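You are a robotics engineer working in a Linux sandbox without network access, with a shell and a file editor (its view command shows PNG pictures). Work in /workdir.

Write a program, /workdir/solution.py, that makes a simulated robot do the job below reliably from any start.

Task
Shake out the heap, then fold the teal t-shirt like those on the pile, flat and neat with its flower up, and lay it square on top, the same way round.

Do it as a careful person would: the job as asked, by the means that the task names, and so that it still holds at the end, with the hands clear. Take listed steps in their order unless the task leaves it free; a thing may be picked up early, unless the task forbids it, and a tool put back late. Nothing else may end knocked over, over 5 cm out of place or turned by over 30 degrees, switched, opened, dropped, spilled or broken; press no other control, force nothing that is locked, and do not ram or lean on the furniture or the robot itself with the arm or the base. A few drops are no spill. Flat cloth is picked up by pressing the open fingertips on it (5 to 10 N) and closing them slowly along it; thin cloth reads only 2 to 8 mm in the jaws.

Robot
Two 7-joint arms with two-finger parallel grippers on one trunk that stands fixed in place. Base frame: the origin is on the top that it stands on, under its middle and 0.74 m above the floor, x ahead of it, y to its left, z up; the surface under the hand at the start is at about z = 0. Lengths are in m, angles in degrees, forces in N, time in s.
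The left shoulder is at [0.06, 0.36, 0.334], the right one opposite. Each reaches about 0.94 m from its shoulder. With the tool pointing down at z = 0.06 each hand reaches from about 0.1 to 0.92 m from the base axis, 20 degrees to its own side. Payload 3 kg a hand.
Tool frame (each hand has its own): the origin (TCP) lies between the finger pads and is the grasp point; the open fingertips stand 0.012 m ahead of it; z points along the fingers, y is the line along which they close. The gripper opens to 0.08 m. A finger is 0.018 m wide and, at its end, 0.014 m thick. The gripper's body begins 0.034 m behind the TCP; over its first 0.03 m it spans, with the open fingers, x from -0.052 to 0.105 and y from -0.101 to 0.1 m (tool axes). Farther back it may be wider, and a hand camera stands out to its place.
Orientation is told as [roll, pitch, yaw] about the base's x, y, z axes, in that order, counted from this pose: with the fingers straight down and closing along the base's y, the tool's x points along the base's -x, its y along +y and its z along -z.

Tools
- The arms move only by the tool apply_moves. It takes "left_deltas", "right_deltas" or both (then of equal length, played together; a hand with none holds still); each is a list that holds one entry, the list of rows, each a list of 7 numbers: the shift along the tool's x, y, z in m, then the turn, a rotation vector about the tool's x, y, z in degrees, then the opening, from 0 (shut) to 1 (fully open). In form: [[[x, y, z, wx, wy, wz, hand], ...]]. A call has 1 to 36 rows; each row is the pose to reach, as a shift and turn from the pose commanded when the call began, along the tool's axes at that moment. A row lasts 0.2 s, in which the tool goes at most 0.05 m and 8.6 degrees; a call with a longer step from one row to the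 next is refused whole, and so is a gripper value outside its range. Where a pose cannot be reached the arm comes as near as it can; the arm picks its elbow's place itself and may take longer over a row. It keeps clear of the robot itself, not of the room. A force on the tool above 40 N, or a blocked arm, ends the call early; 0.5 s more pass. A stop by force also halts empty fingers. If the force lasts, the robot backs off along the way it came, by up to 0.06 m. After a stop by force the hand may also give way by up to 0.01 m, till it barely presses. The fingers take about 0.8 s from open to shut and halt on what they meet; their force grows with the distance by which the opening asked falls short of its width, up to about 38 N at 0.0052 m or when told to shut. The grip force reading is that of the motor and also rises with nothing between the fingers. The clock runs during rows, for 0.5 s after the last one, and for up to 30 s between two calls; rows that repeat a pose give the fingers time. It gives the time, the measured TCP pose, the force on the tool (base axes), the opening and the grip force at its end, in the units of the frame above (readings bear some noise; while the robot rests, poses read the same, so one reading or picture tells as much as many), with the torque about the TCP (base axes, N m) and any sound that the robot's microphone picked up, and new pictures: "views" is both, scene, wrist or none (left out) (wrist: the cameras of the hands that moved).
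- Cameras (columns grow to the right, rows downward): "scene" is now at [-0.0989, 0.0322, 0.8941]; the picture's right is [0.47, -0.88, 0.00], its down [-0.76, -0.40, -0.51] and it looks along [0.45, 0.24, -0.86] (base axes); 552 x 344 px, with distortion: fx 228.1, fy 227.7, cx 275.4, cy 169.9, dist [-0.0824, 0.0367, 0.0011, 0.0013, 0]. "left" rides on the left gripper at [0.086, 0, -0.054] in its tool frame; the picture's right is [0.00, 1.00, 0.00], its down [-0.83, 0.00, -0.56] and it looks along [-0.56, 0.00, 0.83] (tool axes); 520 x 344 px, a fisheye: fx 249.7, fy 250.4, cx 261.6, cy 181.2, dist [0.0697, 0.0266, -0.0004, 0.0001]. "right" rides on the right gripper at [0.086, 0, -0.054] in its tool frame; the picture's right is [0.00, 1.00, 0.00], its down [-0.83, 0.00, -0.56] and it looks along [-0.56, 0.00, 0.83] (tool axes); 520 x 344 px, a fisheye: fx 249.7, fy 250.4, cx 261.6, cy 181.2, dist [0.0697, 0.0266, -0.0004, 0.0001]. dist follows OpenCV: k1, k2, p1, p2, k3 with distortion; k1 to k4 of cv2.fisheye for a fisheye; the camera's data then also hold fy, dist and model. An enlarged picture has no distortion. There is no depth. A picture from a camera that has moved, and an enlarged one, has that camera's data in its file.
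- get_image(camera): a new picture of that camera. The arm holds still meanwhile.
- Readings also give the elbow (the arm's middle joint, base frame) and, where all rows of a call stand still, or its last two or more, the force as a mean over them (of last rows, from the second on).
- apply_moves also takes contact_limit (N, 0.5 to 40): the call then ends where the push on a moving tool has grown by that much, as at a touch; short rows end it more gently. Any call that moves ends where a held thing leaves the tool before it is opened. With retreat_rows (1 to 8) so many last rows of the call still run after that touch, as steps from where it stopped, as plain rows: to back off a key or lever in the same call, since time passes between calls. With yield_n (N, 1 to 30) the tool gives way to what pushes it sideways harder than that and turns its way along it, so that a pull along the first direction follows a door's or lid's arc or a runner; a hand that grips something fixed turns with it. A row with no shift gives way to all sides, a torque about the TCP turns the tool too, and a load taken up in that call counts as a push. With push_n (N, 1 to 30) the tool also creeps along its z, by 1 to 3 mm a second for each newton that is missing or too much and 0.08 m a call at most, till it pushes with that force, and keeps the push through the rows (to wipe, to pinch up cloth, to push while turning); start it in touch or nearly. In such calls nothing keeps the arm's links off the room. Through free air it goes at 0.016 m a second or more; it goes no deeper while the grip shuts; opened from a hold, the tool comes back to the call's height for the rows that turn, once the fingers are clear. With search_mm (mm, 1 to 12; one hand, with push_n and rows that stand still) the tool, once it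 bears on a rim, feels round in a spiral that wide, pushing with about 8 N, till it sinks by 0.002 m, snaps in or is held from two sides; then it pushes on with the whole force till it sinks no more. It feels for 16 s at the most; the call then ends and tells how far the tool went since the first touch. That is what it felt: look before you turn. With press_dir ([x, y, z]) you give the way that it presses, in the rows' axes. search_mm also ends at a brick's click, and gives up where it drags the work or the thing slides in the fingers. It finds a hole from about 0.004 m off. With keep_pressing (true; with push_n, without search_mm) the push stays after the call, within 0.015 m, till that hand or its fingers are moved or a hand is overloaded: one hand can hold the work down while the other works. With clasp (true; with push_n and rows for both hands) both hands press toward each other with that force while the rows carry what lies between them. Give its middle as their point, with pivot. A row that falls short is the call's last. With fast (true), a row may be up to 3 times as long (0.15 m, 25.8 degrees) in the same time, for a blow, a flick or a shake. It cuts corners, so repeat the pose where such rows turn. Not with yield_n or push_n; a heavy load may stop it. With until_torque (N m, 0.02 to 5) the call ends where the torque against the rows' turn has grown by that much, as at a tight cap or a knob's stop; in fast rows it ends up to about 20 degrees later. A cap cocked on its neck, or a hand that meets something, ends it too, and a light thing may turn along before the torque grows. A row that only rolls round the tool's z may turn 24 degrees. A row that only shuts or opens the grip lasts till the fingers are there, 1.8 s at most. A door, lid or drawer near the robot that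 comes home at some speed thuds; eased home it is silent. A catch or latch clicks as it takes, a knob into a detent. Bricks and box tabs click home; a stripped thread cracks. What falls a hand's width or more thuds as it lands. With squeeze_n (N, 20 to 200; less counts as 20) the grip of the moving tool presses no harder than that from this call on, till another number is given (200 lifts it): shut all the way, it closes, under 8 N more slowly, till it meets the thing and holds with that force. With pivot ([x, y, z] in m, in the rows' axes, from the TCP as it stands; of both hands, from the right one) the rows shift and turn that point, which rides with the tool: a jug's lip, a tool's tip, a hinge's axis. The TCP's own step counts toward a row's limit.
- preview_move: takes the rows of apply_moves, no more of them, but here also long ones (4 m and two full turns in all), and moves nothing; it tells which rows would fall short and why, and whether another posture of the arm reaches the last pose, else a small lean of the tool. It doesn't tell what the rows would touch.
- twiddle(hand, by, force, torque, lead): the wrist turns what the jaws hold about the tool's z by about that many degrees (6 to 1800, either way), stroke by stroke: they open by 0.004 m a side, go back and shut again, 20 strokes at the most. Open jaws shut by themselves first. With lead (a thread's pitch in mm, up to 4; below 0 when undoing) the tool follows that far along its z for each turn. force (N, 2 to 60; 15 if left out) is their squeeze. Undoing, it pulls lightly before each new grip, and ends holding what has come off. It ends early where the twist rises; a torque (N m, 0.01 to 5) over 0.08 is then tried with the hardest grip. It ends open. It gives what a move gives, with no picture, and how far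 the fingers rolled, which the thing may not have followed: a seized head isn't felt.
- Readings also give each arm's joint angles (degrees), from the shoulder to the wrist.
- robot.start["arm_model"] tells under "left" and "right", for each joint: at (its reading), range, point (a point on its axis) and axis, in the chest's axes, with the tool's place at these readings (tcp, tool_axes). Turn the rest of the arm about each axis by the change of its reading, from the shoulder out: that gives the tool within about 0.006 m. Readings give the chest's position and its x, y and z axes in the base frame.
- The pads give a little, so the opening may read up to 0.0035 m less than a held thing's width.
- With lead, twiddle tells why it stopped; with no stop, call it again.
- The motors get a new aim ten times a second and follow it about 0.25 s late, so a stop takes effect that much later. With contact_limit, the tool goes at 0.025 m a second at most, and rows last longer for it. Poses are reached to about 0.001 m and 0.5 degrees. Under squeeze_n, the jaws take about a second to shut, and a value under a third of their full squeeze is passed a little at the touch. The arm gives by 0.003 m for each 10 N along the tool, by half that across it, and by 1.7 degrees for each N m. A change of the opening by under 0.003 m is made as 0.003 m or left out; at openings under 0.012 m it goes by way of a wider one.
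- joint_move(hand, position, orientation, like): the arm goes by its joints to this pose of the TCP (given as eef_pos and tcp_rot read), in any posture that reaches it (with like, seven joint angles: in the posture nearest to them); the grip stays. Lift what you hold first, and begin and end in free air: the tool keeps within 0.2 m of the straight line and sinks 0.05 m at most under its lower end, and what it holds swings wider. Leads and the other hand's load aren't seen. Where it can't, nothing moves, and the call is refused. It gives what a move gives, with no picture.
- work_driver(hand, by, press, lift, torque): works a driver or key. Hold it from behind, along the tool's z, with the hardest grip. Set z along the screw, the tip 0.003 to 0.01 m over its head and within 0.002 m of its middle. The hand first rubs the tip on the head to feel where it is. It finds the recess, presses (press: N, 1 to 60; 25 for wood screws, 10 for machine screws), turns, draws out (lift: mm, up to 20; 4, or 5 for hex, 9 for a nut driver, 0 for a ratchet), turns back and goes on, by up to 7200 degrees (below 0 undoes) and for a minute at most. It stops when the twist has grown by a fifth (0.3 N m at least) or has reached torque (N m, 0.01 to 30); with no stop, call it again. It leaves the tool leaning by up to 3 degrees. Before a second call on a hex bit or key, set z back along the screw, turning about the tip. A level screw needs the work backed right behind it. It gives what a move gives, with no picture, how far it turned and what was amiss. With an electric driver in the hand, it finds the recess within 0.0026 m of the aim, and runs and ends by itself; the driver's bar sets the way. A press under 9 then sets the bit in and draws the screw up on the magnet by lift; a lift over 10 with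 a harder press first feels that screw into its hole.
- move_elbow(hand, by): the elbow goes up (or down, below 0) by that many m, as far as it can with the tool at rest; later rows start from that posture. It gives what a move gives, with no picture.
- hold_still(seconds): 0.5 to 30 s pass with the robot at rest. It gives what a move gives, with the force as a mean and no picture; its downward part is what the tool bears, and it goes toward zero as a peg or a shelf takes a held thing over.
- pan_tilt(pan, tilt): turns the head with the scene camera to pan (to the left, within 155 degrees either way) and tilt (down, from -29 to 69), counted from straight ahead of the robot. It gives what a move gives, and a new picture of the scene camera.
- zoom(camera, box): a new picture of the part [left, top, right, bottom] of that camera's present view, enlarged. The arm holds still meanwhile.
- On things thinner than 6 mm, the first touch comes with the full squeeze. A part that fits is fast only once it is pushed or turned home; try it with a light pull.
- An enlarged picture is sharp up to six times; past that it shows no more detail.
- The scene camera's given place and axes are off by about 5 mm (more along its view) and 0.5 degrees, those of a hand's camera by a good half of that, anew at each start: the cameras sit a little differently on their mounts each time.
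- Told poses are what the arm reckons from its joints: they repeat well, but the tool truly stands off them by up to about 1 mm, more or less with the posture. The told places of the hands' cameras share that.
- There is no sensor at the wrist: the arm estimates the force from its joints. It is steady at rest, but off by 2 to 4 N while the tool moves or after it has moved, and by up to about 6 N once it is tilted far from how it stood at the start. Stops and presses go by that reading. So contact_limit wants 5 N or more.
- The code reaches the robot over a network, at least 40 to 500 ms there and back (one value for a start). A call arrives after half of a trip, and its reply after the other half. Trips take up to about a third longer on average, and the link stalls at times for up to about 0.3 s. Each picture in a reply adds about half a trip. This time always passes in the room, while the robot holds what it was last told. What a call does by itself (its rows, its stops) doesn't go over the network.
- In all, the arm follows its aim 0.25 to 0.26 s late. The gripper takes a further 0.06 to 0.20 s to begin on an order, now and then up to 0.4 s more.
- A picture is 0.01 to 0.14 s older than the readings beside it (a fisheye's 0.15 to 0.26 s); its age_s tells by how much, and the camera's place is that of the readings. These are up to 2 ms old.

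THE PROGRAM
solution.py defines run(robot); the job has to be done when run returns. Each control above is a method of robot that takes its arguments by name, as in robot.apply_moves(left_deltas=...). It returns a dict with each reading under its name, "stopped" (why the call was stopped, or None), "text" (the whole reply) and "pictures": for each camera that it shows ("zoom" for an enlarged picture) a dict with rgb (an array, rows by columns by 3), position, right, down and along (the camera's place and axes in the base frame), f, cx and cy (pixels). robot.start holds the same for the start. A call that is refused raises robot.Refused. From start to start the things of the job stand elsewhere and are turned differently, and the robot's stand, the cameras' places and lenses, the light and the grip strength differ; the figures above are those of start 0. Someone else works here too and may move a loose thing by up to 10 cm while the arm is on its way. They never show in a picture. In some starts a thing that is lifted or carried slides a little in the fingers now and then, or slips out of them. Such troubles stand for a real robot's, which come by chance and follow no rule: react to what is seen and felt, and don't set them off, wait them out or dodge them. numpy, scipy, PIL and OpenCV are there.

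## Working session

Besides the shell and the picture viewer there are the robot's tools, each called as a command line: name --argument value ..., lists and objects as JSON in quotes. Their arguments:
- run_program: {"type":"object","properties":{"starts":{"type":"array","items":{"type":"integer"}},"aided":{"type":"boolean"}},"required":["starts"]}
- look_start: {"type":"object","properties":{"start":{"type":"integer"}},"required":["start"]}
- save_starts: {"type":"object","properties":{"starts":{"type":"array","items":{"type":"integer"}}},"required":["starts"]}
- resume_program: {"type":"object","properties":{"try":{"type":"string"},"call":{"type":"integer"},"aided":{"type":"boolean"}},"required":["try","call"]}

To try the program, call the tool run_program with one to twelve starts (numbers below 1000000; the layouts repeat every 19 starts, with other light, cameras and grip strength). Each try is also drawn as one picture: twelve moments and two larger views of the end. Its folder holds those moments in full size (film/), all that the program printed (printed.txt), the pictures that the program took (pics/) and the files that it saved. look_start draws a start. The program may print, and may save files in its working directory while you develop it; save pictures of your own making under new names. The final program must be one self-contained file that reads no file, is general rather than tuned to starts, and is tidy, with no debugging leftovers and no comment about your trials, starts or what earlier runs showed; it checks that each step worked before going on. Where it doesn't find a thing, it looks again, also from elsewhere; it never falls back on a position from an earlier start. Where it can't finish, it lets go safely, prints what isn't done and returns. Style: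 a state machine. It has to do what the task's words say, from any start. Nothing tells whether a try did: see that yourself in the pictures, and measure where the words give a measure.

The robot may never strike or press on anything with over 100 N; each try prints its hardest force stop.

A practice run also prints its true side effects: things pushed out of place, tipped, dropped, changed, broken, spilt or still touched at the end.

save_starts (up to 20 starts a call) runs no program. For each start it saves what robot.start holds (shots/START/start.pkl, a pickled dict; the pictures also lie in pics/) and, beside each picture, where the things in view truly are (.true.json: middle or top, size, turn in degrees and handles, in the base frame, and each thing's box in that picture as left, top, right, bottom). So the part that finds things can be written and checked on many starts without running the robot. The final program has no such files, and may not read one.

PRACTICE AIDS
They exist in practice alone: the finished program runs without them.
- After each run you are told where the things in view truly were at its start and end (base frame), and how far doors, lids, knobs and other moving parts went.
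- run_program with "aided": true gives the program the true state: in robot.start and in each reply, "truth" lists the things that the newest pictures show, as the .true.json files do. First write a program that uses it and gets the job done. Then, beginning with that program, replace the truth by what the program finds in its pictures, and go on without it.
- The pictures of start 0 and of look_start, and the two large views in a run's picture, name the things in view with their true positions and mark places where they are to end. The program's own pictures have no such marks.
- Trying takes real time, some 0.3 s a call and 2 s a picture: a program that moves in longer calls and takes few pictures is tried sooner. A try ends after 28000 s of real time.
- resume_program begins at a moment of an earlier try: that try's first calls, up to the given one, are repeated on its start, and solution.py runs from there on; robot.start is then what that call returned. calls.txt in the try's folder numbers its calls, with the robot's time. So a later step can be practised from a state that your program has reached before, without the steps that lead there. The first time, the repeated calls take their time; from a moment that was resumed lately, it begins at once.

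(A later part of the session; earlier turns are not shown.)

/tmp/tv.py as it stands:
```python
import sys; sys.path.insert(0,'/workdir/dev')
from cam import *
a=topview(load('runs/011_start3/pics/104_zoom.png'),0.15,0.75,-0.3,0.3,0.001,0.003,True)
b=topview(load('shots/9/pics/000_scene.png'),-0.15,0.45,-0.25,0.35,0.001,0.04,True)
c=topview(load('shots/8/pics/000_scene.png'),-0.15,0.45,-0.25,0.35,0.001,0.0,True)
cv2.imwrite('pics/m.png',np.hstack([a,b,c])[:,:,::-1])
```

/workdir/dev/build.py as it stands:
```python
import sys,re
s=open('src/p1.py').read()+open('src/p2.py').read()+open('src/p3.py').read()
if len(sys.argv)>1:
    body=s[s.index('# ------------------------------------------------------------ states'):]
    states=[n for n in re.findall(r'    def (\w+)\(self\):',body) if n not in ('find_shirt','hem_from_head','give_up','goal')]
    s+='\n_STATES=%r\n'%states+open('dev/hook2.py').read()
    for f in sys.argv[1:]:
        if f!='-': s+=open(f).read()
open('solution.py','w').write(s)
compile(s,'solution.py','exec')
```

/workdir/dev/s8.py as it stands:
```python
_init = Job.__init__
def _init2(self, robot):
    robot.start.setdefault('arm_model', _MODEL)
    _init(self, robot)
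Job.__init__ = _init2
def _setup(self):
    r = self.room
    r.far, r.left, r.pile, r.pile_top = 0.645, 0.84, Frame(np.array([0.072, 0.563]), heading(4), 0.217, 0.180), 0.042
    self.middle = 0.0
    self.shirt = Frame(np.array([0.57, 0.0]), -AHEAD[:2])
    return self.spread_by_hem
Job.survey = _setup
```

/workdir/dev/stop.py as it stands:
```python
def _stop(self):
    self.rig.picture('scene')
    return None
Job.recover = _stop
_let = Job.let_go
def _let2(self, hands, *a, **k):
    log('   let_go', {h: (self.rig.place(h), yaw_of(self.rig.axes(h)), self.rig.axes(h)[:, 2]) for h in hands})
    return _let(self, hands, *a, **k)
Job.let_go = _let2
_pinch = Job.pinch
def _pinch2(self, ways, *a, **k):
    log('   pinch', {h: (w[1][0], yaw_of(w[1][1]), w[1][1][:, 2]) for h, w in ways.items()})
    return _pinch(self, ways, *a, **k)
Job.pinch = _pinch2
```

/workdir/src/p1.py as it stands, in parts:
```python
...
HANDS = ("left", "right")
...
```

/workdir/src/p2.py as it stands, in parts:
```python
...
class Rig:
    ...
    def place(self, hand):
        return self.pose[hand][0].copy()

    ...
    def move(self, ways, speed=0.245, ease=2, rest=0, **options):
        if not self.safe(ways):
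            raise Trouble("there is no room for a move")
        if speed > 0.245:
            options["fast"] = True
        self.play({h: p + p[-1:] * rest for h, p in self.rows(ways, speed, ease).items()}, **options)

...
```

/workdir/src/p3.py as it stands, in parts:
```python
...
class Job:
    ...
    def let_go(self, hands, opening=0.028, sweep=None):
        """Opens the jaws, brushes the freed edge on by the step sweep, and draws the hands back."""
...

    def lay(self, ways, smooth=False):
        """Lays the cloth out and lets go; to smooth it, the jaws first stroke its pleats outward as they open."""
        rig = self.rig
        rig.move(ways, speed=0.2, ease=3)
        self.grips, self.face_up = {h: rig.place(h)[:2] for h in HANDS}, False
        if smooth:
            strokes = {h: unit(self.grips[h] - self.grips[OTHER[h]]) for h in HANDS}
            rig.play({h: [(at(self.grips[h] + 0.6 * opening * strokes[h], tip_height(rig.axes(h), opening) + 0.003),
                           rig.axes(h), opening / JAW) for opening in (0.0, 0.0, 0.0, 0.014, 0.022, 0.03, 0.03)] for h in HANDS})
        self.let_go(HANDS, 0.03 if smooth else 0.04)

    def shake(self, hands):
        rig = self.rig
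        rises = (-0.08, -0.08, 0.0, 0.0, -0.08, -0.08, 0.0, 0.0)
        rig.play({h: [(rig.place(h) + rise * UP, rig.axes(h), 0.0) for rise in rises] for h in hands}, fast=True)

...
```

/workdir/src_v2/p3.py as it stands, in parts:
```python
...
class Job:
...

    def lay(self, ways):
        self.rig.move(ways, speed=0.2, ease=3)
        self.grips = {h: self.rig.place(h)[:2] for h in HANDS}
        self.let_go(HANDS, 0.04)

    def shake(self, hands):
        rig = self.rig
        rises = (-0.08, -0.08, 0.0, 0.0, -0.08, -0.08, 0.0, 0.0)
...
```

```bash
cd /workdir; sed -n 400,760p src/p3.py
```

```text
        outline = hanging_outline(scene, grip)
        if outline is None or not rig.holds(self.holder):
            raise Trouble("nothing hangs from the hand")
        low = np.clip(on_plane(scene, outline, grip, AHEAD)[:, 2].min() + 0.04, grip[2] - 0.45, grip[2] - 0.2)
        for rise in (0.0, 0.09, -0.06, 0.04):
            offers = []
            for azimuth, pitch in itertools.product((105, 90, 120, 75, 60), (15, 0, -12)):
                axes = level(-azimuth * SIDE[hand], pitch)
                stand = at(grip, low + rise + 0.003 * (15 - pitch)) - 0.19 * axes[:, 2] * [1, 1, 0]
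                step = 0.05 * axes[:, 1] * np.sign(axes[0, 1])
                offers.append((0.2 * abs(azimuth - 100) + 0.6 * (15 - pitch),
                               [(stand + step, axes, 1.0), (stand - step,), (at(grip, low),)]))
            way = rig.choose({hand: offers})
            if way is None:
                continue
            views = []
            for point in way[hand][:2]:
                rig.move({hand: [point]}, speed=0.4, rest=1, views="wrist")
                views.append(rig.now["pictures"][hand])
            tip = lowest_tip(rig.close_view(), *views, grip)
            if tip is not None and self.take_tip(hand, tip):
                self.passes += 1
                self.reach = grip[2] - tip[2]
                if self.passes > 5:
                    raise Trouble("the shirt does not come to hang by its corners")
                return self.spread_by_corners if self.passes > 1 and self.reach > 0.385 else self.pass_over
        raise Trouble("the lowest tip was not caught")

    def take_tip(self, hand, tip):
        rig = self.rig
        offers = []
        for azimuth, pitch in itertools.product((105, 90, 120, 75, 60), (15, 0, -12)):
            axes = level(-azimuth * SIDE[hand], pitch)
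            change = Rotation.from_matrix(rig.axes(hand).T @ axes).magnitude()
            offers.append((30 * change, [(tip - 0.09 * axes[:, 2], axes), (tip + 0.003 * axes[:, 2],)]))
        way = rig.choose({hand: offers})
        if way is None:
            return False
        rig.move(way, ease=1)
        rig.set_jaws([hand], 0.0)
        if not rig.holds(hand):
            rig.move({hand: [(rig.place(hand) - 0.14 * rig.axes(hand)[:, 2], None, 1.0)]})
        return rig.holds(hand)

    def pass_over(self):
        """The lower hand rises with its tip, and the upper one lets go."""
        rig, old, new = self.rig, self.holder, OTHER[self.holder]

        def beside(hand, out, z):
            return self.hang_place(z) + out * SIDE[hand] * ACROSS

        offers = {old: [], new: []}
        for azimuth in (100, 85, 115, 70):
            cost, lets, takes = 0.3 * abs(azimuth - 100), -azimuth * SIDE[old], -azimuth * SIDE[new]
            offers[old].append((cost, [(beside(old, 0.13, 0.58), level(lets, -50)), (beside(old, 0.12, 0.63), level(lets, -10))]))
            offers[new].append((cost, [(beside(new, 0.07, 0.53), level(takes, 0)), (beside(new, 0.0, 0.78), level(takes, -20))]))
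        rig.move(self.best(offers, "change hands"), speed=0.35, ease=3)
        rig.set_jaws([old], JAW)
        self.holder = new
        rig.move({old: [(beside(old, 0.21, 0.58),), (beside(old, 0.2, 0.42),)]}, speed=0.35, rest=2)
        return self.take_lowest

    # ------------------------------------------------------------ states: spreading

    def spread_by_corners(self):
        """Draws the two held corners apart and lays the shirt out, so that its free sleeve trails."""
        rig, span = self.rig, self.reach + 0.05
        first = min(0.58, self.room.far - 0.15)
        halfway = self.pair(self.on_axis(first - 0.08, span), (span - 0.08) * ACROSS[:2], 0.45)
        rig.move(self.best({h: [(0.3 * abs(azimuth - 100), [(halfway[h], level(-azimuth * SIDE[h], -50))])
                                for azimuth in (100, 115, 130, 85, 70)] for h in HANDS}, "open the shirt"), speed=0.35)
        hang, lay = self.laying(span * ACROSS[:2], 0.28, self.on_axis(first, span), self.on_axis(max(0.25, first - 0.29), span))
        rig.move(hang, speed=0.3, ease=3)
        self.lay(lay)
        return self.examine

    def examine(self):
        """Goes on by the hem of what was laid out if that lies open, or else by the sleeves."""
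        self.patch = self.look_at_shirt(self.on_axis(self.grips["left"][0] + 0.14))
        self.shirt = open_hem(self.patch)
        self.spreads += 1
        if self.spreads > 4:
            raise Trouble("the hem does not come to lie open")
        return self.spread_by_hem if self.shirt else self.spread_by_sleeves

    def spread_by_sleeves(self):
        """Pinches the trailing tip and the held corner that is farther from it, and lays the shirt out by them."""
        patch = self.seen(self.on_axis(self.grips["left"][0] + 0.14))
        tip = patch.edge[np.argmax(patch.edge[:, 0])]
        keeper = max(HANDS, key=lambda h: np.linalg.norm(self.grips[h] - tip))
        held = patch.edge[np.argmax(patch.edge[:, 1] * SIDE[keeper] - 0.5 * np.abs(patch.edge[:, 0] - self.grips[keeper][0]))]
        spots = {h: p + 0.025 * patch.inward(p) for h, p in ((keeper, held), (OTHER[keeper], tip))}
        span = min(SLEEVE_SPAN, np.linalg.norm(spots["left"] - spots["right"]) + 0.05)
        first = min(0.62, self.room.far - 0.1)
        lift = [{h: at(spots[h], 0.1) for h in HANDS}, self.pair(self.on_axis(0.43), (span - 0.04) * ACROSS[:2], 0.33)]
        attitudes = self.attitudes([(0.15 * abs(yaw), yaw) for yaw in range(-90, 91, 30)])
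        self.pinch(self.best({h: [self.pinch_offer(cost, spots[h], axes, [p[h] for p in lift]) for cost, axes in attitudes]
                              for h in HANDS}, "pinch the sleeves"), 0.04)
        hang, lay = self.laying(span * ACROSS[:2], 0.35, self.on_axis(first, span), self.on_axis(max(0.22, first - 0.36), span), lift)
        self.rig.move(hang, speed=0.3, ease=3, rest=2)
        self.lay(lay)
        return self.examine

    def spread_by_hem(self):
        """Hangs the shirt by its hem, with the flower away from the robot if the hands can turn so far, and shakes it."""
        patch = self.seen(self.shirt.point(0.2))
        shirt = self.shirt = as_body(patch, self.shirt.along, 0.16) or open_hem(patch)
        self.spreads += 1
        if shirt is None or self.spreads > 8:
            raise Trouble("the shirt does not come to lie flat")
        corners = [np.minimum(shirt.point(patch.end(shirt, edge + inward) + 0.018, edge + inward), [self.room.far - 0.082, 1.0])
                   for edge, inward in zip(patch.sides(shirt, 0.03), (0.028, -0.028))]
        face_up = self.face_up or any(np.linalg.norm(middle - shirt.point(0.28)) < 0.05 for middle, _ in patch.flowers())
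        left, right = corners[::-1] if face_up else corners
        away = self.ways_by_hem(left, right)
        ways = away or self.ways_by_hem(right, left)
        if ways is None:
            self.patch = patch
            return self.spread_by_sleeves
        self.pinch(ways, 0.04)
        self.rig.move({h: way[2:-1] for h, way in ways.items()}, ease=3)
        self.shake(HANDS)
        grip = (self.rig.place("left") + self.rig.place("right")) / 2
        self.rig.head_view(angle_of(grip + 0.1 * AHEAD), 50)
        return self.turn_round if (face_up and not away) or flower_shows(self.rig.close_view(), grip) else self.lay_face_down

    def ways_by_hem(self, left, right):
        """The hands' ways to pinch the hem at two spots and to hang it across before the robot, or None."""
        shirt, spots, apart, top = self.shirt, {"left": left, "right": right}, left - right, self.hang_place(0.0)[:2]
        spin = wrap(90.0 - angle_of(apart))
        if abs(spin) > 120:
            return None
        lift = []
        for k, (centre, z) in enumerate(((shirt.point(0.07), 0.11), (shirt.point(0.16), 0.33), (top, 0.48), (top, 0.54))):
            step = turned(apart, spin * k / 3)
            lift.append(self.pair((min(centre[0], self.room.far - 0.16 - abs(step[0]) / 2), centre[1]), step, z))
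        offers = {h: [] for h in HANDS}
        for hand, (cost, axes) in itertools.product(HANDS, self.attitudes(self.yaws_across(apart, (0, 15, -15, 35, -35, 60, -60)))):
            yaw = yaw_of(axes) + spin
            if abs(yaw) < 135:
                poses = [(places[hand], blend(axes, down(np.clip(yaw, -75, 75)), k / 3)) for k, places in enumerate(lift)]
                offers[hand].append(self.pinch_offer(cost + max(0.0, abs(yaw) - 75), spots[hand], axes, poses))
        return self.rig.choose(offers)

    def turn_round(self):
        """Lays the shirt whose flower faces the robot across the top, where the hands can change corners."""
        rig = self.rig
        apart = (rig.place("left") - rig.place("right"))[:2]
        last = self.on_axis(min(0.43, self.room.far - 0.315)) + 0.15 * ACROSS[:2]
        lift = [self.pair(self.hang_place(0.0)[:2], turned(apart, spin), 0.5) for spin in (30, 60)]
        hang, lay = self.laying(turned(apart, 90), 0.33, last - 0.27 * ACROSS[:2], last, lift, 90.0)
        rig.move(hang, ease=4, rest=2)
        self.lay(lay)
        self.shirt, self.face_up = Frame(last, -ACROSS[:2]), True
        self.patch = self.look_at_shirt(self.shirt.point(0.15), yaws=ALL_YAWS)
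        return self.spread_by_hem

    def lay_face_down(self):
        """Lays the hanging shirt down away from the robot, collar first."""
        rig = self.rig
        last = self.on_axis(np.clip(self.room.far - 0.085, 0.57, 0.68))
        hang, lay = self.laying((rig.place("left") - rig.place("right"))[:2], BODY_LENGTH - 0.015, last - 0.42 * AHEAD[:2], last)
        rig.move(hang, ease=4, rest=2)
        self.lay(lay, smooth=True)
        self.shirt = Frame(last, -AHEAD[:2])
        return self.check_flat

    def check_flat(self):
        """Checks that the shirt lies face down at its full length, with the collar in the middle."""
        patch = self.patch = self.look_at_shirt(self.shirt.point(0.2))
        shirt = as_body(patch, self.shirt.along, 0.2)
        if shirt is None:
            return self.spread_by_hem
        us, vs = shirt.local(patch.edge)
        neck = vs[us > shirt.length - 0.025]
        neck = (neck.min() + neck.max()) / 2
        shoulders = np.ptp(patch.sides(shirt, shirt.length - 0.08))
        if patch.flower_area > 0.0003 or shirt.length < BODY_LENGTH - 0.025 or abs(neck) > 0.03 or shoulders < 0.28:
            return self.spread_by_hem
        shirt.along = unit(shirt.point(shirt.length, neck) - shirt.origin)
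        self.shirt, self.sides_left = shirt, [1.0, -1.0]
        return self.fold_side

    # ------------------------------------------------------------ states: folding

    def crease(self, u):
        """How far from the middle the side folds run: they close in toward the hem, which goes underneath."""
        return self.room.pile.width / 2 + np.interp(u, [0.0, self.shirt.length], [0.0, 0.008])

    def fold_side(self):
        """Folds one side in, by its hem corner and its sleeve."""
        shirt, side = self.shirt, self.sides_left[0]
        patch = self.seen(shirt.middle())
        inward = -side * left_of(shirt.along)
        folds = []
        for u in (shirt.length - 0.105, 0.03):
            edge = side * patch.sides(shirt, u)[side > 0]
            spot = shirt.point(u, side * (edge - _BITE[side]))
            folds.append((spot, flap_arc(spot + 0.012 * inward, shirt.point(u, side * (2 * self.crease(u) - edge + _BITE[side] + 0.016)))))
        outer = "left" if inward[1] < 0 else "right"
        attitudes = self.attitudes(self.yaws_across(inward))
        for order in ((OTHER[outer], outer), (outer, OTHER[outer])):
            ways = self.rig.choose({h: [self.pinch_offer(cost, spot, axes, arc) for cost, axes in attitudes]
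                                    for h, (spot, arc) in zip(order, folds)})
            if ways:
                break
        else:
            raise Trouble("there is no room to fold the side")
        self.pinch(ways, 0.035, inward)
        self.rig.move({h: way[2:-1] for h, way in ways.items()}, speed=0.15)
        self.let_go(HANDS, sweep=0.02 * inward)
        self.patch = self.look_at_shirt(shirt.middle())
        steps = np.linspace(0.03, shirt.length - 0.05, 12)
        errors = [side * self.patch.sides(shirt, u)[side > 0] - self.crease(u) for u in steps]
        if np.abs(errors).max() > 0.035:
            raise Trouble("a side fold is not straight")
        self.sides_left.pop(0)
        return self.fold_side if self.sides_left else self.fold_half

    def fold_half(self):
        """Lifts the shirt by its shoulders, which draws the hem away from the wall, and lays them over the hem."""
        rig, shirt = self.rig, self.shirt
        patch = self.seen(shirt.middle())
        onward, top = -shirt.along, shirt.local(patch.edge)[0].max()
        across = np.mean(patch.sides(shirt, top - 0.06))
        back = Frame(shirt.point(top, across), onward)
        spots = {h: back.point(patch.end(back, 0.07 * SIDE[h]) + 0.02, 0.07 * SIDE[h]) for h in HANDS}
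        hem = shirt.point(patch.end(shirt, across), across)

        offers = {h: [] for h in HANDS}
        for hand, skew, pitch in itertools.product(HANDS, (0, 20, 35, 50, 65), (35, 18)):
            end = (hem - spots[hand]) @ onward - 0.105
            over = [at(spots[hand] + s * onward, z) for s, z in (
                (0.025, 0.12), (0.045, 0.235), (end - 0.195, 0.195), (end - 0.125, 0.155), (end - 0.06, 0.1),
                (end - 0.015, 0.055), (end, 0.04))]
            for cost, axes in self.scoops(turned(shirt.along, -skew * SIDE[hand]), 5):
                poses = [(p, turn(ACROSS, -pitch * np.interp(k, [1, 5], [0, 1])) @ axes) for k, p in enumerate(over)]
                offers[hand].append(self.pinch_offer(cost + 0.2 * abs(skew - 30) - 0.1 * pitch, spots[hand], axes, poses, 0.003))
        ways = self.best(offers, "fold the collar over")
        self.pinch(ways, 0.045, onward, 0.01)
        rig.move({h: way[2:-1] for h, way in ways.items()}, speed=0.15)
        self.let_go(HANDS, sweep=0.025 * onward)
        self.packet = Frame(shirt.point(0.3), onward, 0.22)
        return self.check_packet

    def check_packet(self):
        """Checks that the packet has its flower up and is as square and as large as those on the pile."""
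        pile = self.room.pile
        patch = self.look_at_shirt(self.packet.middle(), 0.38, ALL_YAWS, PACKET_HEIGHT / 2)
        packet, flowers = as_folded(patch), Patch(patch.pic, patch.outline, PACKET_HEIGHT).flowers()
        if not (packet and flowers) or max(abs(packet.length - pile.length), abs(packet.width - pile.width)) > 0.025:
            raise Trouble("the packet is not as neat as those on the pile")
        if not self.measure_pile(pile.middle()):
            raise Trouble("the pile is not to be seen")
        self.packet, self.tows = packet, 0
        self.flower = packet.local(flowers[0][0]), flowers[0][1] - angle_of(packet.along)
        return self.tow

    # ------------------------------------------------------------ states: stacking

    def goal(self):
        """Where the packet is to lie."""
        pile, packet = self.room.pile, self.packet
        return packet.moved(packet.middle(), pile.middle(), wrap(angle_of(pile.along) - angle_of(packet.along)))

    def tow(self):
        """Draws the packet onto the pile by its fold."""
        rig, pile, top, packet = self.rig, self.room.pile, self.room.pile_top, self.packet
        side = np.sign(packet.local(pile.middle())[1])
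        posts = np.array([rig.arms[h].shoulder for h in HANDS] + [MAST[0, :2]])
        offers = {h: [] for h in HANDS}
        for inset, skews in ((0.02, (45, 25, 65)), (0.04, (20, 0)), (0.065, (0,))):
            v = side * (packet.width / 2 - inset)
            spot = packet.point(0.018, v)
            price, track = towing_track(packet, self.goal(), 0.018, v, posts)
            floor = top if pile.outside(spot) == 0 else 0.0
            heights = [np.interp(pile.outside(p), [0.03, 0.12], [top + 0.04, 0.03]) for p, _ in track]
            for skew, hand, share in itertools.product(skews, HANDS, (0.0, 0.5, 1.0)):
                for cost, axes in self.scoops(turned(-packet.along, -side * skew), 8):
                    onward = [at(spot, floor + 0.028)]
                    for (place, spin), z in zip(track, heights):
                        lean = share * self.lean(hand, place)
                        onward.append((at(place, z), leaning(0.0, lean) @ TOOL_DOWN @ turn(UP, spin) @ axes))
                    offers[hand].append(self.pinch_offer(price + cost + 300 * inset + 0.3 * abs(skew - skews[0]) + 10 * share,
                                                         spot, axes, onward, floor + 0.004))
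        for hand in sorted(HANDS, key=lambda h: -SIDE[h] * side):
            ways = rig.choose({hand: offers[hand]})
            if ways:
                break
        else:
            raise Trouble("there is no room to bring the packet to the pile")
        self.tows += 1
        spot = ways[hand][1][0][:2]
        self.pinch(ways, 0.05, unit(packet.middle() - spot), 0.016)
        yaw = yaw_of(rig.axes(hand))
        try:
            rig.move({hand: ways[hand][2:-1]}, speed=0.12)
        finally:
            self.packet = packet.moved(spot, rig.place(hand)[:2], wrap(yaw_of(rig.axes(hand)) - yaw))
        self.let_go([hand], 0.035)
        return self.check_stack

    def check_stack(self):
        """Finds the packet by its flower, and checks that it lies square on the pile with nothing sticking out."""
        pile, packet, (flower, petal) = self.room.pile, self.packet, self.flower
        z = (self.room.pile_top if pile.outside(packet.middle()) < 0.03 else 0.0) + PACKET_HEIGHT
        found = patches(self.overhead(at(packet.middle(), z), 0.38, ALL_YAWS), z, self.room.bounds())
        seen = [(*f, patch) for patch in found for f in patch.flowers()]
        expected = packet.point(*flower)
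        middle, spin, patch = min(seen, key=lambda f: np.linalg.norm(f[0] - expected), default=(None,) * 3)
        if middle is None or np.linalg.norm(middle - expected) > 0.08:
            self.packet = None
            raise Trouble("the packet did not keep its shape")
        packet = self.packet = packet.moved(expected, middle, (spin - petal - angle_of(packet.along) + 36) % 72 - 36)
        if np.abs(np.subtract(pile.local(packet.corners()), pile.local(pile.corners()))).max() < 0.022:
            outline = patch.box(pile.along)
            if outline.length < max(pile.length, packet.length) + 0.025 and outline.width < max(pile.width, packet.width) + 0.025:
                return None
        elif self.tows < 4 and np.linalg.norm(packet.middle() - pile.middle()) > 0.06:
            return self.tow
        self.packet = None
        raise Trouble("the packet does not lie square on the pile")

    # ------------------------------------------------------------ states: trouble

    def recover(self):
        """Goes on with the packet if there is one, else from one hand's hold of the shirt or from wherever that lies."""
        rig = self.rig
        self.patch = None
        holding = [h for h in HANDS if rig.holds(h) and not self.flower][:1]
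        free = [h for h in HANDS if h not in holding]
        rig.set_jaws(free, 0.03)
        self.park(free)
        if self.room.pile is None:
            return self.survey
        if holding:
            self.holder = holding[0]
            return self.hang
        if self.packet and self.flower:
            return self.check_stack
        self.flower = None
        self.measure_pile(self.room.pile.middle())
        return self.grab

    def give_up(self):
        try:
            self.rig.set_jaws(HANDS, JAW)
            self.park()
        except Trouble as trouble:
            print(f"The hands could not be drawn back: {trouble}")
        print("Not done: the shirt does not lie folded on the pile.")


def run(robot):
    Job(robot).run()
```

```bash
cd /workdir; cat dev/hook2.py; cat dev/lg.sh; cat dev/all.sh; cat dev/tops.py; cat dev/tv.py; ls runs | tail -30; ls dev
```

```text
import time as _time, json as _json, builtins as _b
_T0 = _time.time()
_call = Rig.call
_LOG = open('log.txt', 'w')
_N = [0]
def _r(x):
    if isinstance(x, (np.ndarray, np.floating, float)): return np.round(x, 3).tolist()
    if isinstance(x, Frame): return 'Frame(%s %.0fdeg %.3fx%.3f)' % (np.round(x.origin, 3).tolist(), angle_of(x.along), x.length, x.width)
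    if isinstance(x, dict): return {k: _r(v) for k, v in x.items()}
    if isinstance(x, (list, tuple)): return [_r(v) for v in x]
    return x
def log(*a):
    _b.print(*[_r(x) for x in a], file=_LOG, flush=True)
def print(*a):
    _b.print(*a); log('PRINT', *a)
def _traced(self, tool, **o):
    r = _call(self, tool, **o)
    _N[0] += 1
    if 'left_eef_pos' in r and tool not in ('get_image', 'pan_tilt'):
        f = lambda v: ' '.join('%.3f' % x for x in v)
        g = lambda v: ' '.join('%.0f' % x for x in v)
        notes = [l[:420] for l in r['text'].split('\n') if any(w in l for w in ('leant', 'stopped', 'short', 'sound', 'thud', 'could not', 'near as', 'reach', 'slower', 'longer'))]
        n = len((o.get('left_deltas') or o.get('right_deltas') or [[]])[0])
        log('#%d %s n=%d t=%.1f w=%.0f' % (_N[0], tool[:5], n, r['t'], _time.time() - _T0),
              *['| %s %s F %s w %.4f q %s' % (h[0], f(r[h + '_eef_pos']), ' '.join('%.1f' % x for x in r[h + '_contact_force']), r[h + '_gripper_width'], g(r[h + '_joint angles'])) for h in HANDS if h + '_deltas' in o or o.get('hand') == h], *(['!!'] + notes if notes else []))
    t = [t for t in r.get('truth') or [] if t['name'] == 'teal t-shirt']
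    if t and r.get('pictures'):
        log('#%d TRUE' % _N[0], _json.dumps({k: v for k, v in t[0].items() if k not in ('name', 'box', 'boxes', 'centre')}, separators=(',', ':')))
    return r
Rig.call = _traced
def _state(name):
    f = getattr(Job, name)
    def g(self):
        log('STATE', name, 'after call', _N[0], 'wall %.0f' % (_time.time() - _T0))
        return f(self)
    g.__name__ = name
    setattr(Job, name, g)
for _n in _STATES: _state(_n)
def _logged(name, show=lambda a, r: r):
    f = globals()[name]
    def g(*a, **k):
        r = f(*a, **k); log('  ', name, show(a, r)); return r
    globals()[name] = g
_logged('table_edges'); _logged('lowest_tip')
_logged('as_folded', lambda a, r: (r, a[0].flower(), a[0].flower_area * 1e4, a[0].area))
_logged('flower_shows'); _logged('open_hem', lambda a, r: (r, r and a[0].seam(r)))
_ab = as_body
def as_body(patch, toward, reach):
    r = _ab(patch, toward, reach)
    if reach > 0.17: log('   as_body', r, 'flower', patch.flower_area * 1e4, 'area', patch.area)
    return r
# usage: lg.sh run [from-state-regex] ; brief log without plain moves
grep -v TRUE runs/$1/log.txt | grep -v -E "^#[0-9]+ (apply|joint|move_)[^!]*$" | cut -c1-${2:-230}
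c=${1:-F}
(OMP_NUM_THREADS=1 python3 dev/mock.py $c 0 1 2 3 4 5 6 7 8 9 > /tmp/a.txt 2>&1 &  OMP_NUM_THREADS=1 python3 dev/mock.py $c 10 11 12 13 14 15 16 17 18 > /tmp/b.txt 2>&1; wait); cat /tmp/a.txt /tmp/b.txt | cut -c1-260
import glob,json,subprocess,sys,re,numpy as np
sys.path.insert(0,'dev')
from cam import *
import cv2
# tops.py [-n last] runs... : top views of the overhead pictures of the shirt, one row a run
args=sys.argv[1:]; last=8; res=0.002
if args[0].startswith('-'): last=int(args[0][1:]); args=args[1:]; res=0.002*last/8*1.0
rows=[]
for r in args:
    fs=[]
    for f in sorted(glob.glob(f'runs/{r}/pics/*_left.png')+glob.glob(f'runs/{r}/pics/*_right.png')):
        j=json.load(open(f[:-3]+'json')); j=j.get('camera',j)
        p=load(f)
        if p['along'][2]<-0.75 and p['position'][2]>0.33 and int(f.split('/')[-1][:3])>40: fs.append((f,p))
    ims=[]
    for f,p in fs[-last:]:
        c=np.array(p['position'])-np.array(p['along'])*p['position'][2]/p['along'][2]
        y=float(np.round(p['position'][1],1))
        im=topview(p,0.12,0.76,y-0.3,y+0.3,0.6/(1800//last),0.01,True)[:,:,::-1].astype(np.float32)
        im=np.clip(255*(im/255)**0.8*1.1,0,255).astype(np.uint8).copy()
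        cv2.putText(im,f.replace('runs/','').replace('pics/','').replace('_start',':')[:-4],(3,im.shape[0]-6),0,.4,(0,255,255),1); ims.append(im)
    if ims:
        h,w=ims[0].shape[:2]; ims=[cv2.resize(i,(w,h)) for i in ims]
        rows.append(np.hstack(ims+[ims[0]*0]*(last-len(ims))))
rows=[cv2.resize(r,rows[0].shape[1::-1]) for r in rows]
cv2.imwrite('pics/m.png',np.vstack(rows))
import sys; sys.path.insert(0,'dev')
from cam import *
a=[float(x) for x in sys.argv[1].split(',')]; z=a[4] if len(a)>4 else 0.01
ims=[]
for f in sys.argv[2:]:
    im=topview(load(f),*a[:4],0.0008,z,True)[:,:,::-1].astype(np.float32)
    im=np.clip(255*(im/255)**0.8*1.1,0,255).astype(np.uint8).copy()
    cv2.putText(im,f.replace('runs/','').replace('pics/',''),(3,im.shape[0]-6),0,.45,(0,255,255),1); ims.append(im)
n=max(1,min(len(ims),1700//ims[0].shape[1]))
while len(ims)%n: ims.append(ims[0]*0)
cv2.imwrite('pics/m.png',np.vstack([np.hstack(ims[i:i+n]) for i in range(0,len(ims),n)]))
006_start10
006_start11
006_start12
006_start17
006_start2
006_start3
006_start4
006_start5
006_start6
006_start7
006_start8
007_start3
008_start3
009_start3
010_start3
011_start3
012_start12
012_start2
014_start3
015_start3
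016_start3
017_start3
018_start3
019_start1
019_start3
019_start6
019_start8
020_start8
021_start8
022_start8
all.sh
balls.py
base.py
build.py
cam.py
core.py
e1.py
e2.py
e3.py
e4.py
e5.py
e6.py
e7.py
e8.py
e9.py
hook.py
hook2.py
hull.py
k1.py
k2.py
k3.py
k4.py
k5.py
kb.py
kin.py
last.sh
lg.sh
mock.py
model.py
mont.py
r1.py
r2.py
r3.py
r4.py
r5.py
rb.py
s8.py
show.sh
stop.py
t_arm.py
t_hem.py
t_mask.py
t_table.py
tops.py
tv.py
x.py
```

```bash
cd /workdir; cp -r src src_v3; python3 - <<'E'
s=open('src/p3.py').read()
old=s[s.index("    def lay(self, ways, smooth=False):"):s.index("    def shake(self")]
new='''    def lay(self, ways):
        rig = self.rig
        rig.move(ways, speed=0.2, ease=3)
        self.grips, self.face_up = {h: rig.place(h)[:2] for h in HANDS}, False
        self.let_go(HANDS, 0.04)

'''
s=s.replace(old,new).replace("self.lay(lay, smooth=True)","self.lay(lay)")
s=s.replace("for u in (shirt.length - 0.105, 0.03):","for u in (shirt.length - 0.105, max(0.03, shirt.origin[0] - self.room.far + 0.093)):")
open('src/p3.py','w').write(s)
E
sed -i 's/return self.spread_by_hem/return self.check_flat/' dev/s8.py
python3 dev/build.py dev/stop.py dev/model.py dev/s8.py
```

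```text
(no output)
```

resume_program --try "019_start8" --call 64 --aided true

```text
start 8: the program ran to its end; ended at 204 s after 29 calls; force stops 0; side effects: tee is still touched; picture: runs/023_start8/film.png
truly, at the start (base frame, m): teal t-shirt middle [0.106, 0.091, 0.032], its own corners (two of the hem, then the upper outer ends) [[0.185, 0.095, 0.001], [0.113, 0.086, 0.001], [0.057, 0.189, 0.001], [0.161, 0.014, 0.001]], the middle of its top edge [0.022, 0.113, 0.005], 21% lying open; purple cloth middle [0.417, 0.684, 0.016], its own corners [[0.383, 0.796, 0.001], [0.329, 0.661, 0.013], [0.391, 0.526, 0.022], [0.528, 0.707, 0.001]], 37% lying open; folded teal t-shirt middle [0.181, 0.567, 0.031], turned -86.0 degrees; folded teal t-shirt middle [0.193, 0.573, 0.01], turned -89.0 degrees
truly, at the end (base frame, m): teal t-shirt middle [0.433, 0.02, 0.022], its own corners (two of the hem, then the upper outer ends) [[0.514, 0.053, 0.014], [0.507, -0.036, 0.026], [0.461, -0.039, 0.013], [0.492, 0.003, 0.009]], the middle of its top edge [0.447, 0.003, 0.05], 24% lying open
truly, parts that move: window handle turns from 0 (shut) to 90 (open) degrees: 0 at the start, 0 to 0 on the way, 0 at the end
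fold_half: the left hand did not get to its place
The shirt lies folded on the pile.
```

```bash
cd /workdir; cat runs/023_start8/log.txt | cut -c1-330; python3 dev/tops.py -4 023_start8
```

```text
STATE check_flat after call 0 wall 2
#1 apply n=9 t=132.4 w=4 | l 0.370 -0.059 0.436 F 0.1 0.7 0.8 w 0.0799 q 24 6 36 95 -15 100 -29
#2 TRUE {"corners":[[0.228,0.197,0.013],[0.236,-0.187,0.014],[0.595,-0.133,0.002],[0.597,0.162,0.002]],"top_z":0.024,"own_corners":[[0.597,0.162,0.002],[0.595,-0.133,0.002],[0.254,-0.165,0.001],[0.272,0.165,0.001]],"lies_open":0.91,"neck":[0.174,0.015,0.002]}
#3 apply n=9 t=135.9 w=8 | l 0.420 0.339 0.359 F 1.0 1.3 -0.1 w 0.0799 q -5 -35 7 148 4 67 -1
   as_body Frame([0.594, 0.007] -180deg 0.427x0.311) flower 0.0 area 0.133
STATE fold_side after call 3 wall 8
   pinch {'left': [[0.268, -0.183, 0.013], -13.132, [0.169, -0.039, -0.985]], 'right': [[0.549, -0.13, 0.014], -1.132, [0.342, -0.007, -0.94]]}
#4 apply n=9 t=139.8 w=12 | l 0.256 -0.181 0.082 F 0.1 -0.3 0.1 w 0.0354 q 32 34 38 121 -53 36 96 | r 0.528 -0.131 0.080 F 0.3 -1.0 0.0 w 0.0346 q 13 22 7 135 -70 10 90
#5 apply n=3 t=141.8 w=19 | l 0.266 -0.183 0.020 F 0.7 0.9 0.7 w 0.0354 q 37 42 31 117 -60 33 100 | r 0.550 -0.132 0.022 F -0.2 0.7 0.7 w 0.0346 q 17 33 2 126 -82 8 100
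#6 apply n=12 t=144.9 w=35 | l 0.269 -0.173 0.017 F 0.0 -1.3 8.2 w 0.0041 q 36 42 30 118 -61 31 101 | r 0.554 -0.119 0.017 F -0.5 -1.9 5.2 w 0.0038 q 18 35 2 125 -80 8 100
#7 apply n=9 t=147.3 w=64 | l 0.272 0.005 0.022 F 1.5 0.8 3.3 w 0.0041 q 26 25 24 145 -80 16 113 | r 0.550 -0.051 0.022 F 0.0 -2.0 1.7 w 0.0038 q 21 36 7 121 -71 14 95
   let_go {'left': [[0.272, 0.003, 0.025], -13.132, [0.169, -0.039, -0.985]], 'right': [[0.551, -0.052, 0.025], -1.132, [0.342, -0.007, -0.94]]}
#8 apply n=1 t=148.6 w=80 | l 0.272 0.005 0.021 F 1.2 1.4 0.8 w 0.0278 q 26 26 24 145 -80 16 113 | r 0.550 -0.051 0.021 F 0.1 -0.7 -0.5 w 0.0278 q 21 37 7 121 -71 14 95
#9 apply n=4 t=150.1 w=92 | l 0.260 0.028 0.090 F 1.4 1.1 0.3 w 0.0281 q 17 7 35 158 -52 13 89 | r 0.527 -0.031 0.086 F 0.5 0.1 -1.8 w 0.0278 q 19 26 14 127 -61 19 88
#10 apply n=8 t=153.1 w=97 | l 0.418 0.342 0.357 F 1.4 1.8 0.5 w 0.0794 q 6 -35 -2 148 -1 67 4 | r 0.420 -0.359 0.357 F -1.2 -0.2 0.8 w 0.0799 q -3 -35 3 148 2 67 -2
#11 apply n=9 t=155.8 w=101 | l 0.381 -0.047 0.434 F 0.6 0.8 1.3 w 0.0794 q 34 5 24 96 -13 99 -31
#12 TRUE {"corners":[[0.226,0.194,0.01],[0.185,-0.074,0.01],[0.6,-0.077,0.012],[0.594,0.165,0.002]],"top_z":0.03,"own_corners":[[0.594,0.165,0.002],[0.587,-0.058,0.026],[0.255,-0.004,0.016],[0.271,0.165,0.001]],"lies_open":0.71,"neck":[0.175,0.011,0.003]}
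#13 apply n=9 t=158.7 w=105 | l 0.418 0.343 0.357 F 1.3 0.1 0.5 w 0.0794 q 5 -35 -2 148 -1 67 4
STATE fold_side after call 13 wall 105
   pinch {'left': [[0.555, 0.154, 0.014], 10.868, [0.336, 0.064, -0.94]], 'right': [[0.276, 0.194, 0.013], 178.868, [0.174, -0.003, -0.985]]}
#14 apply n=15 t=163.9 w=113 | l 0.531 0.151 0.076 F 1.1 0.5 1.1 w 0.0351 q 10 22 10 136 -70 14 97 | r 0.261 0.194 0.077 F -1.4 -1.7 -0.2 w 0.0354 q 76 30 -5 120 -15 29 -94
#15 apply n=3 t=165.1 w=118 | l 0.551 0.156 0.019 F 1.4 1.0 -0.2 w 0.0351 q 13 33 4 128 -81 12 106 | r 0.273 0.194 0.018 F -0.7 -1.5 6.7 w 0.0354 q 75 38 -5 117 -17 24 -93
#16 apply n=12 t=168.2 w=136 | l 0.556 0.144 0.017 F 0.1 2.5 8.8 w 0.0027 q 13 34 5 126 -80 12 106 | r 0.273 0.183 0.018 F -0.4 2.7 8.0 w 0.0024 q 74 37 -5 119 -17 22 -93
#17 apply n=8 t=170.4 w=152 | l 0.552 0.061 0.022 F 0.2 0.9 1.3 w 0.0027 q 18 36 10 121 -70 19 103 | r 0.273 0.040 0.022 F 0.4 -0.8 2.2 w 0.0024 q 76 25 -14 145 -27 7 -90
   let_go {'left': [[0.553, 0.06, 0.025], 10.868, [0.336, 0.064, -0.94]], 'right': [[0.273, 0.042, 0.025], 178.868, [0.174, -0.003, -0.985]]}
#18 apply n=1 t=176.1 w=195 | l 0.552 0.061 0.022 F 0.5 0.5 1.3 w 0.0275 q 18 36 10 121 -70 19 103 | r 0.273 0.040 0.022 F -0.6 -0.9 0.7 w 0.0284 q 76 25 -14 145 -27 7 -90
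#19 apply n=4 t=177.6 w=208 | l 0.529 0.037 0.088 F 1.3 -0.6 -0.8 w 0.0275 q 16 26 17 126 -59 24 96 | r 0.261 0.020 0.090 F 0.5 0.9 -1.8 w 0.0286 q 74 10 -13 152 -27 15 -92
#20 apply n=16 t=181.6 w=217 | l 0.421 0.341 0.358 F 1.9 0.8 1.4 w 0.0799 q -1 -35 4 148 2 67 1 | r 0.421 -0.362 0.357 F -0.5 -0.3 -0.2 w 0.0799 q 22 -37 -20 148 -12 68 10
#21 joint n=0 t=183.1 w=218 | r 0.420 -0.361 0.360 F 0.1 0.2 0.3 w 0.0799 q -0 -35 0 148 0 67 -0
#22 apply n=9 t=185.6 w=221 | l 0.381 -0.047 0.435 F 0.2 1.3 1.1 w 0.0799 q 27 5 31 96 -14 99 -32
#23 TRUE {"corners":[[0.182,0.095,0.005],[0.188,-0.082,0.008],[0.601,-0.077,0.012],[0.592,0.103,0.004]],"top_z":0.035,"own_corners":[[0.589,0.057,0.016],[0.587,-0.057,0.026],[0.256,-0.031,0.019],[0.257,0.066,0.025]],"lies_open":0.53,"neck":[0.177,0.006,0.002]}
#24 apply n=9 t=188.6 w=226 | l 0.420 0.340 0.357 F 1.1 1.6 0.6 w 0.0799 q -0 -35 3 148 2 67 1
STATE fold_half after call 24 wall 226
   pinch {'left': [[0.199, 0.074, 0.019], 23.868, [-0.622, -0.342, -0.704]], 'right': [[0.203, -0.067, 0.018], -71.132, [-0.004, 0.272, -0.962]]}
#25 apply n=7 t=192.0 w=230 | l 0.241 0.098 0.065 F 1.1 1.2 -1.2 w 0.0451 q 19 13 19 155 53 48 11 | r 0.202 -0.087 0.085 F 0.0 -1.4 0.6 w 0.0451 q -8 -54 96 169 107 55 64
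#26 apply n=3 t=193.2 w=234 | l 0.207 0.079 0.027 F 1.0 1.8 -0.1 w 0.0451 q 22 21 23 154 62 40 6 | r 0.202 -0.071 0.028 F -0.8 -1.3 0.9 w 0.0451 q -20 -57 112 163 119 55 59
#27 apply n=12 t=196.8 w=261 | l 0.203 0.063 0.018 F 2.6 0.2 6.5 w 0.0070 q 23 24 24 152 64 39 6 | r 0.213 -0.064 0.019 F -2.5 -1.2 3.2 w 0.0035 q -24 -59 114 160 120 56 58
#28 apply n=20 t=203.3 w=318 | l 0.462 0.069 0.068 F 2.2 0.5 -1.7 w 0.0065 q 15 22 18 136 39 25 12 | r 0.455 -0.072 0.075 F -0.1 0.9 -1.9 w 0.0035 q 54 27 -16 153 0 -33 108 !! right hand out of reach, approached as far as the arm can: row 18 (row 18: joint 6 at its end (1 is at the shoulder); short by 0.009 m and 1.0 degrees)
PRINT fold_half: the left hand did not get to its place
#29 TRUE {"corners":[[0.328,-0.057,0.023],[0.512,-0.073,0.011],[0.523,0.107,0.004],[0.359,0.133,0.01]],"top_z":0.079,"own_corners":[[0.514,0.053,0.014],[0.507,-0.036,0.026],[0.462,-0.039,0.013],[0.492,0.003,0.009]],"lies_open":0.24,"neck":[0.447,0.003,0.05]}
PRINT The shirt lies folded on the pile.
```

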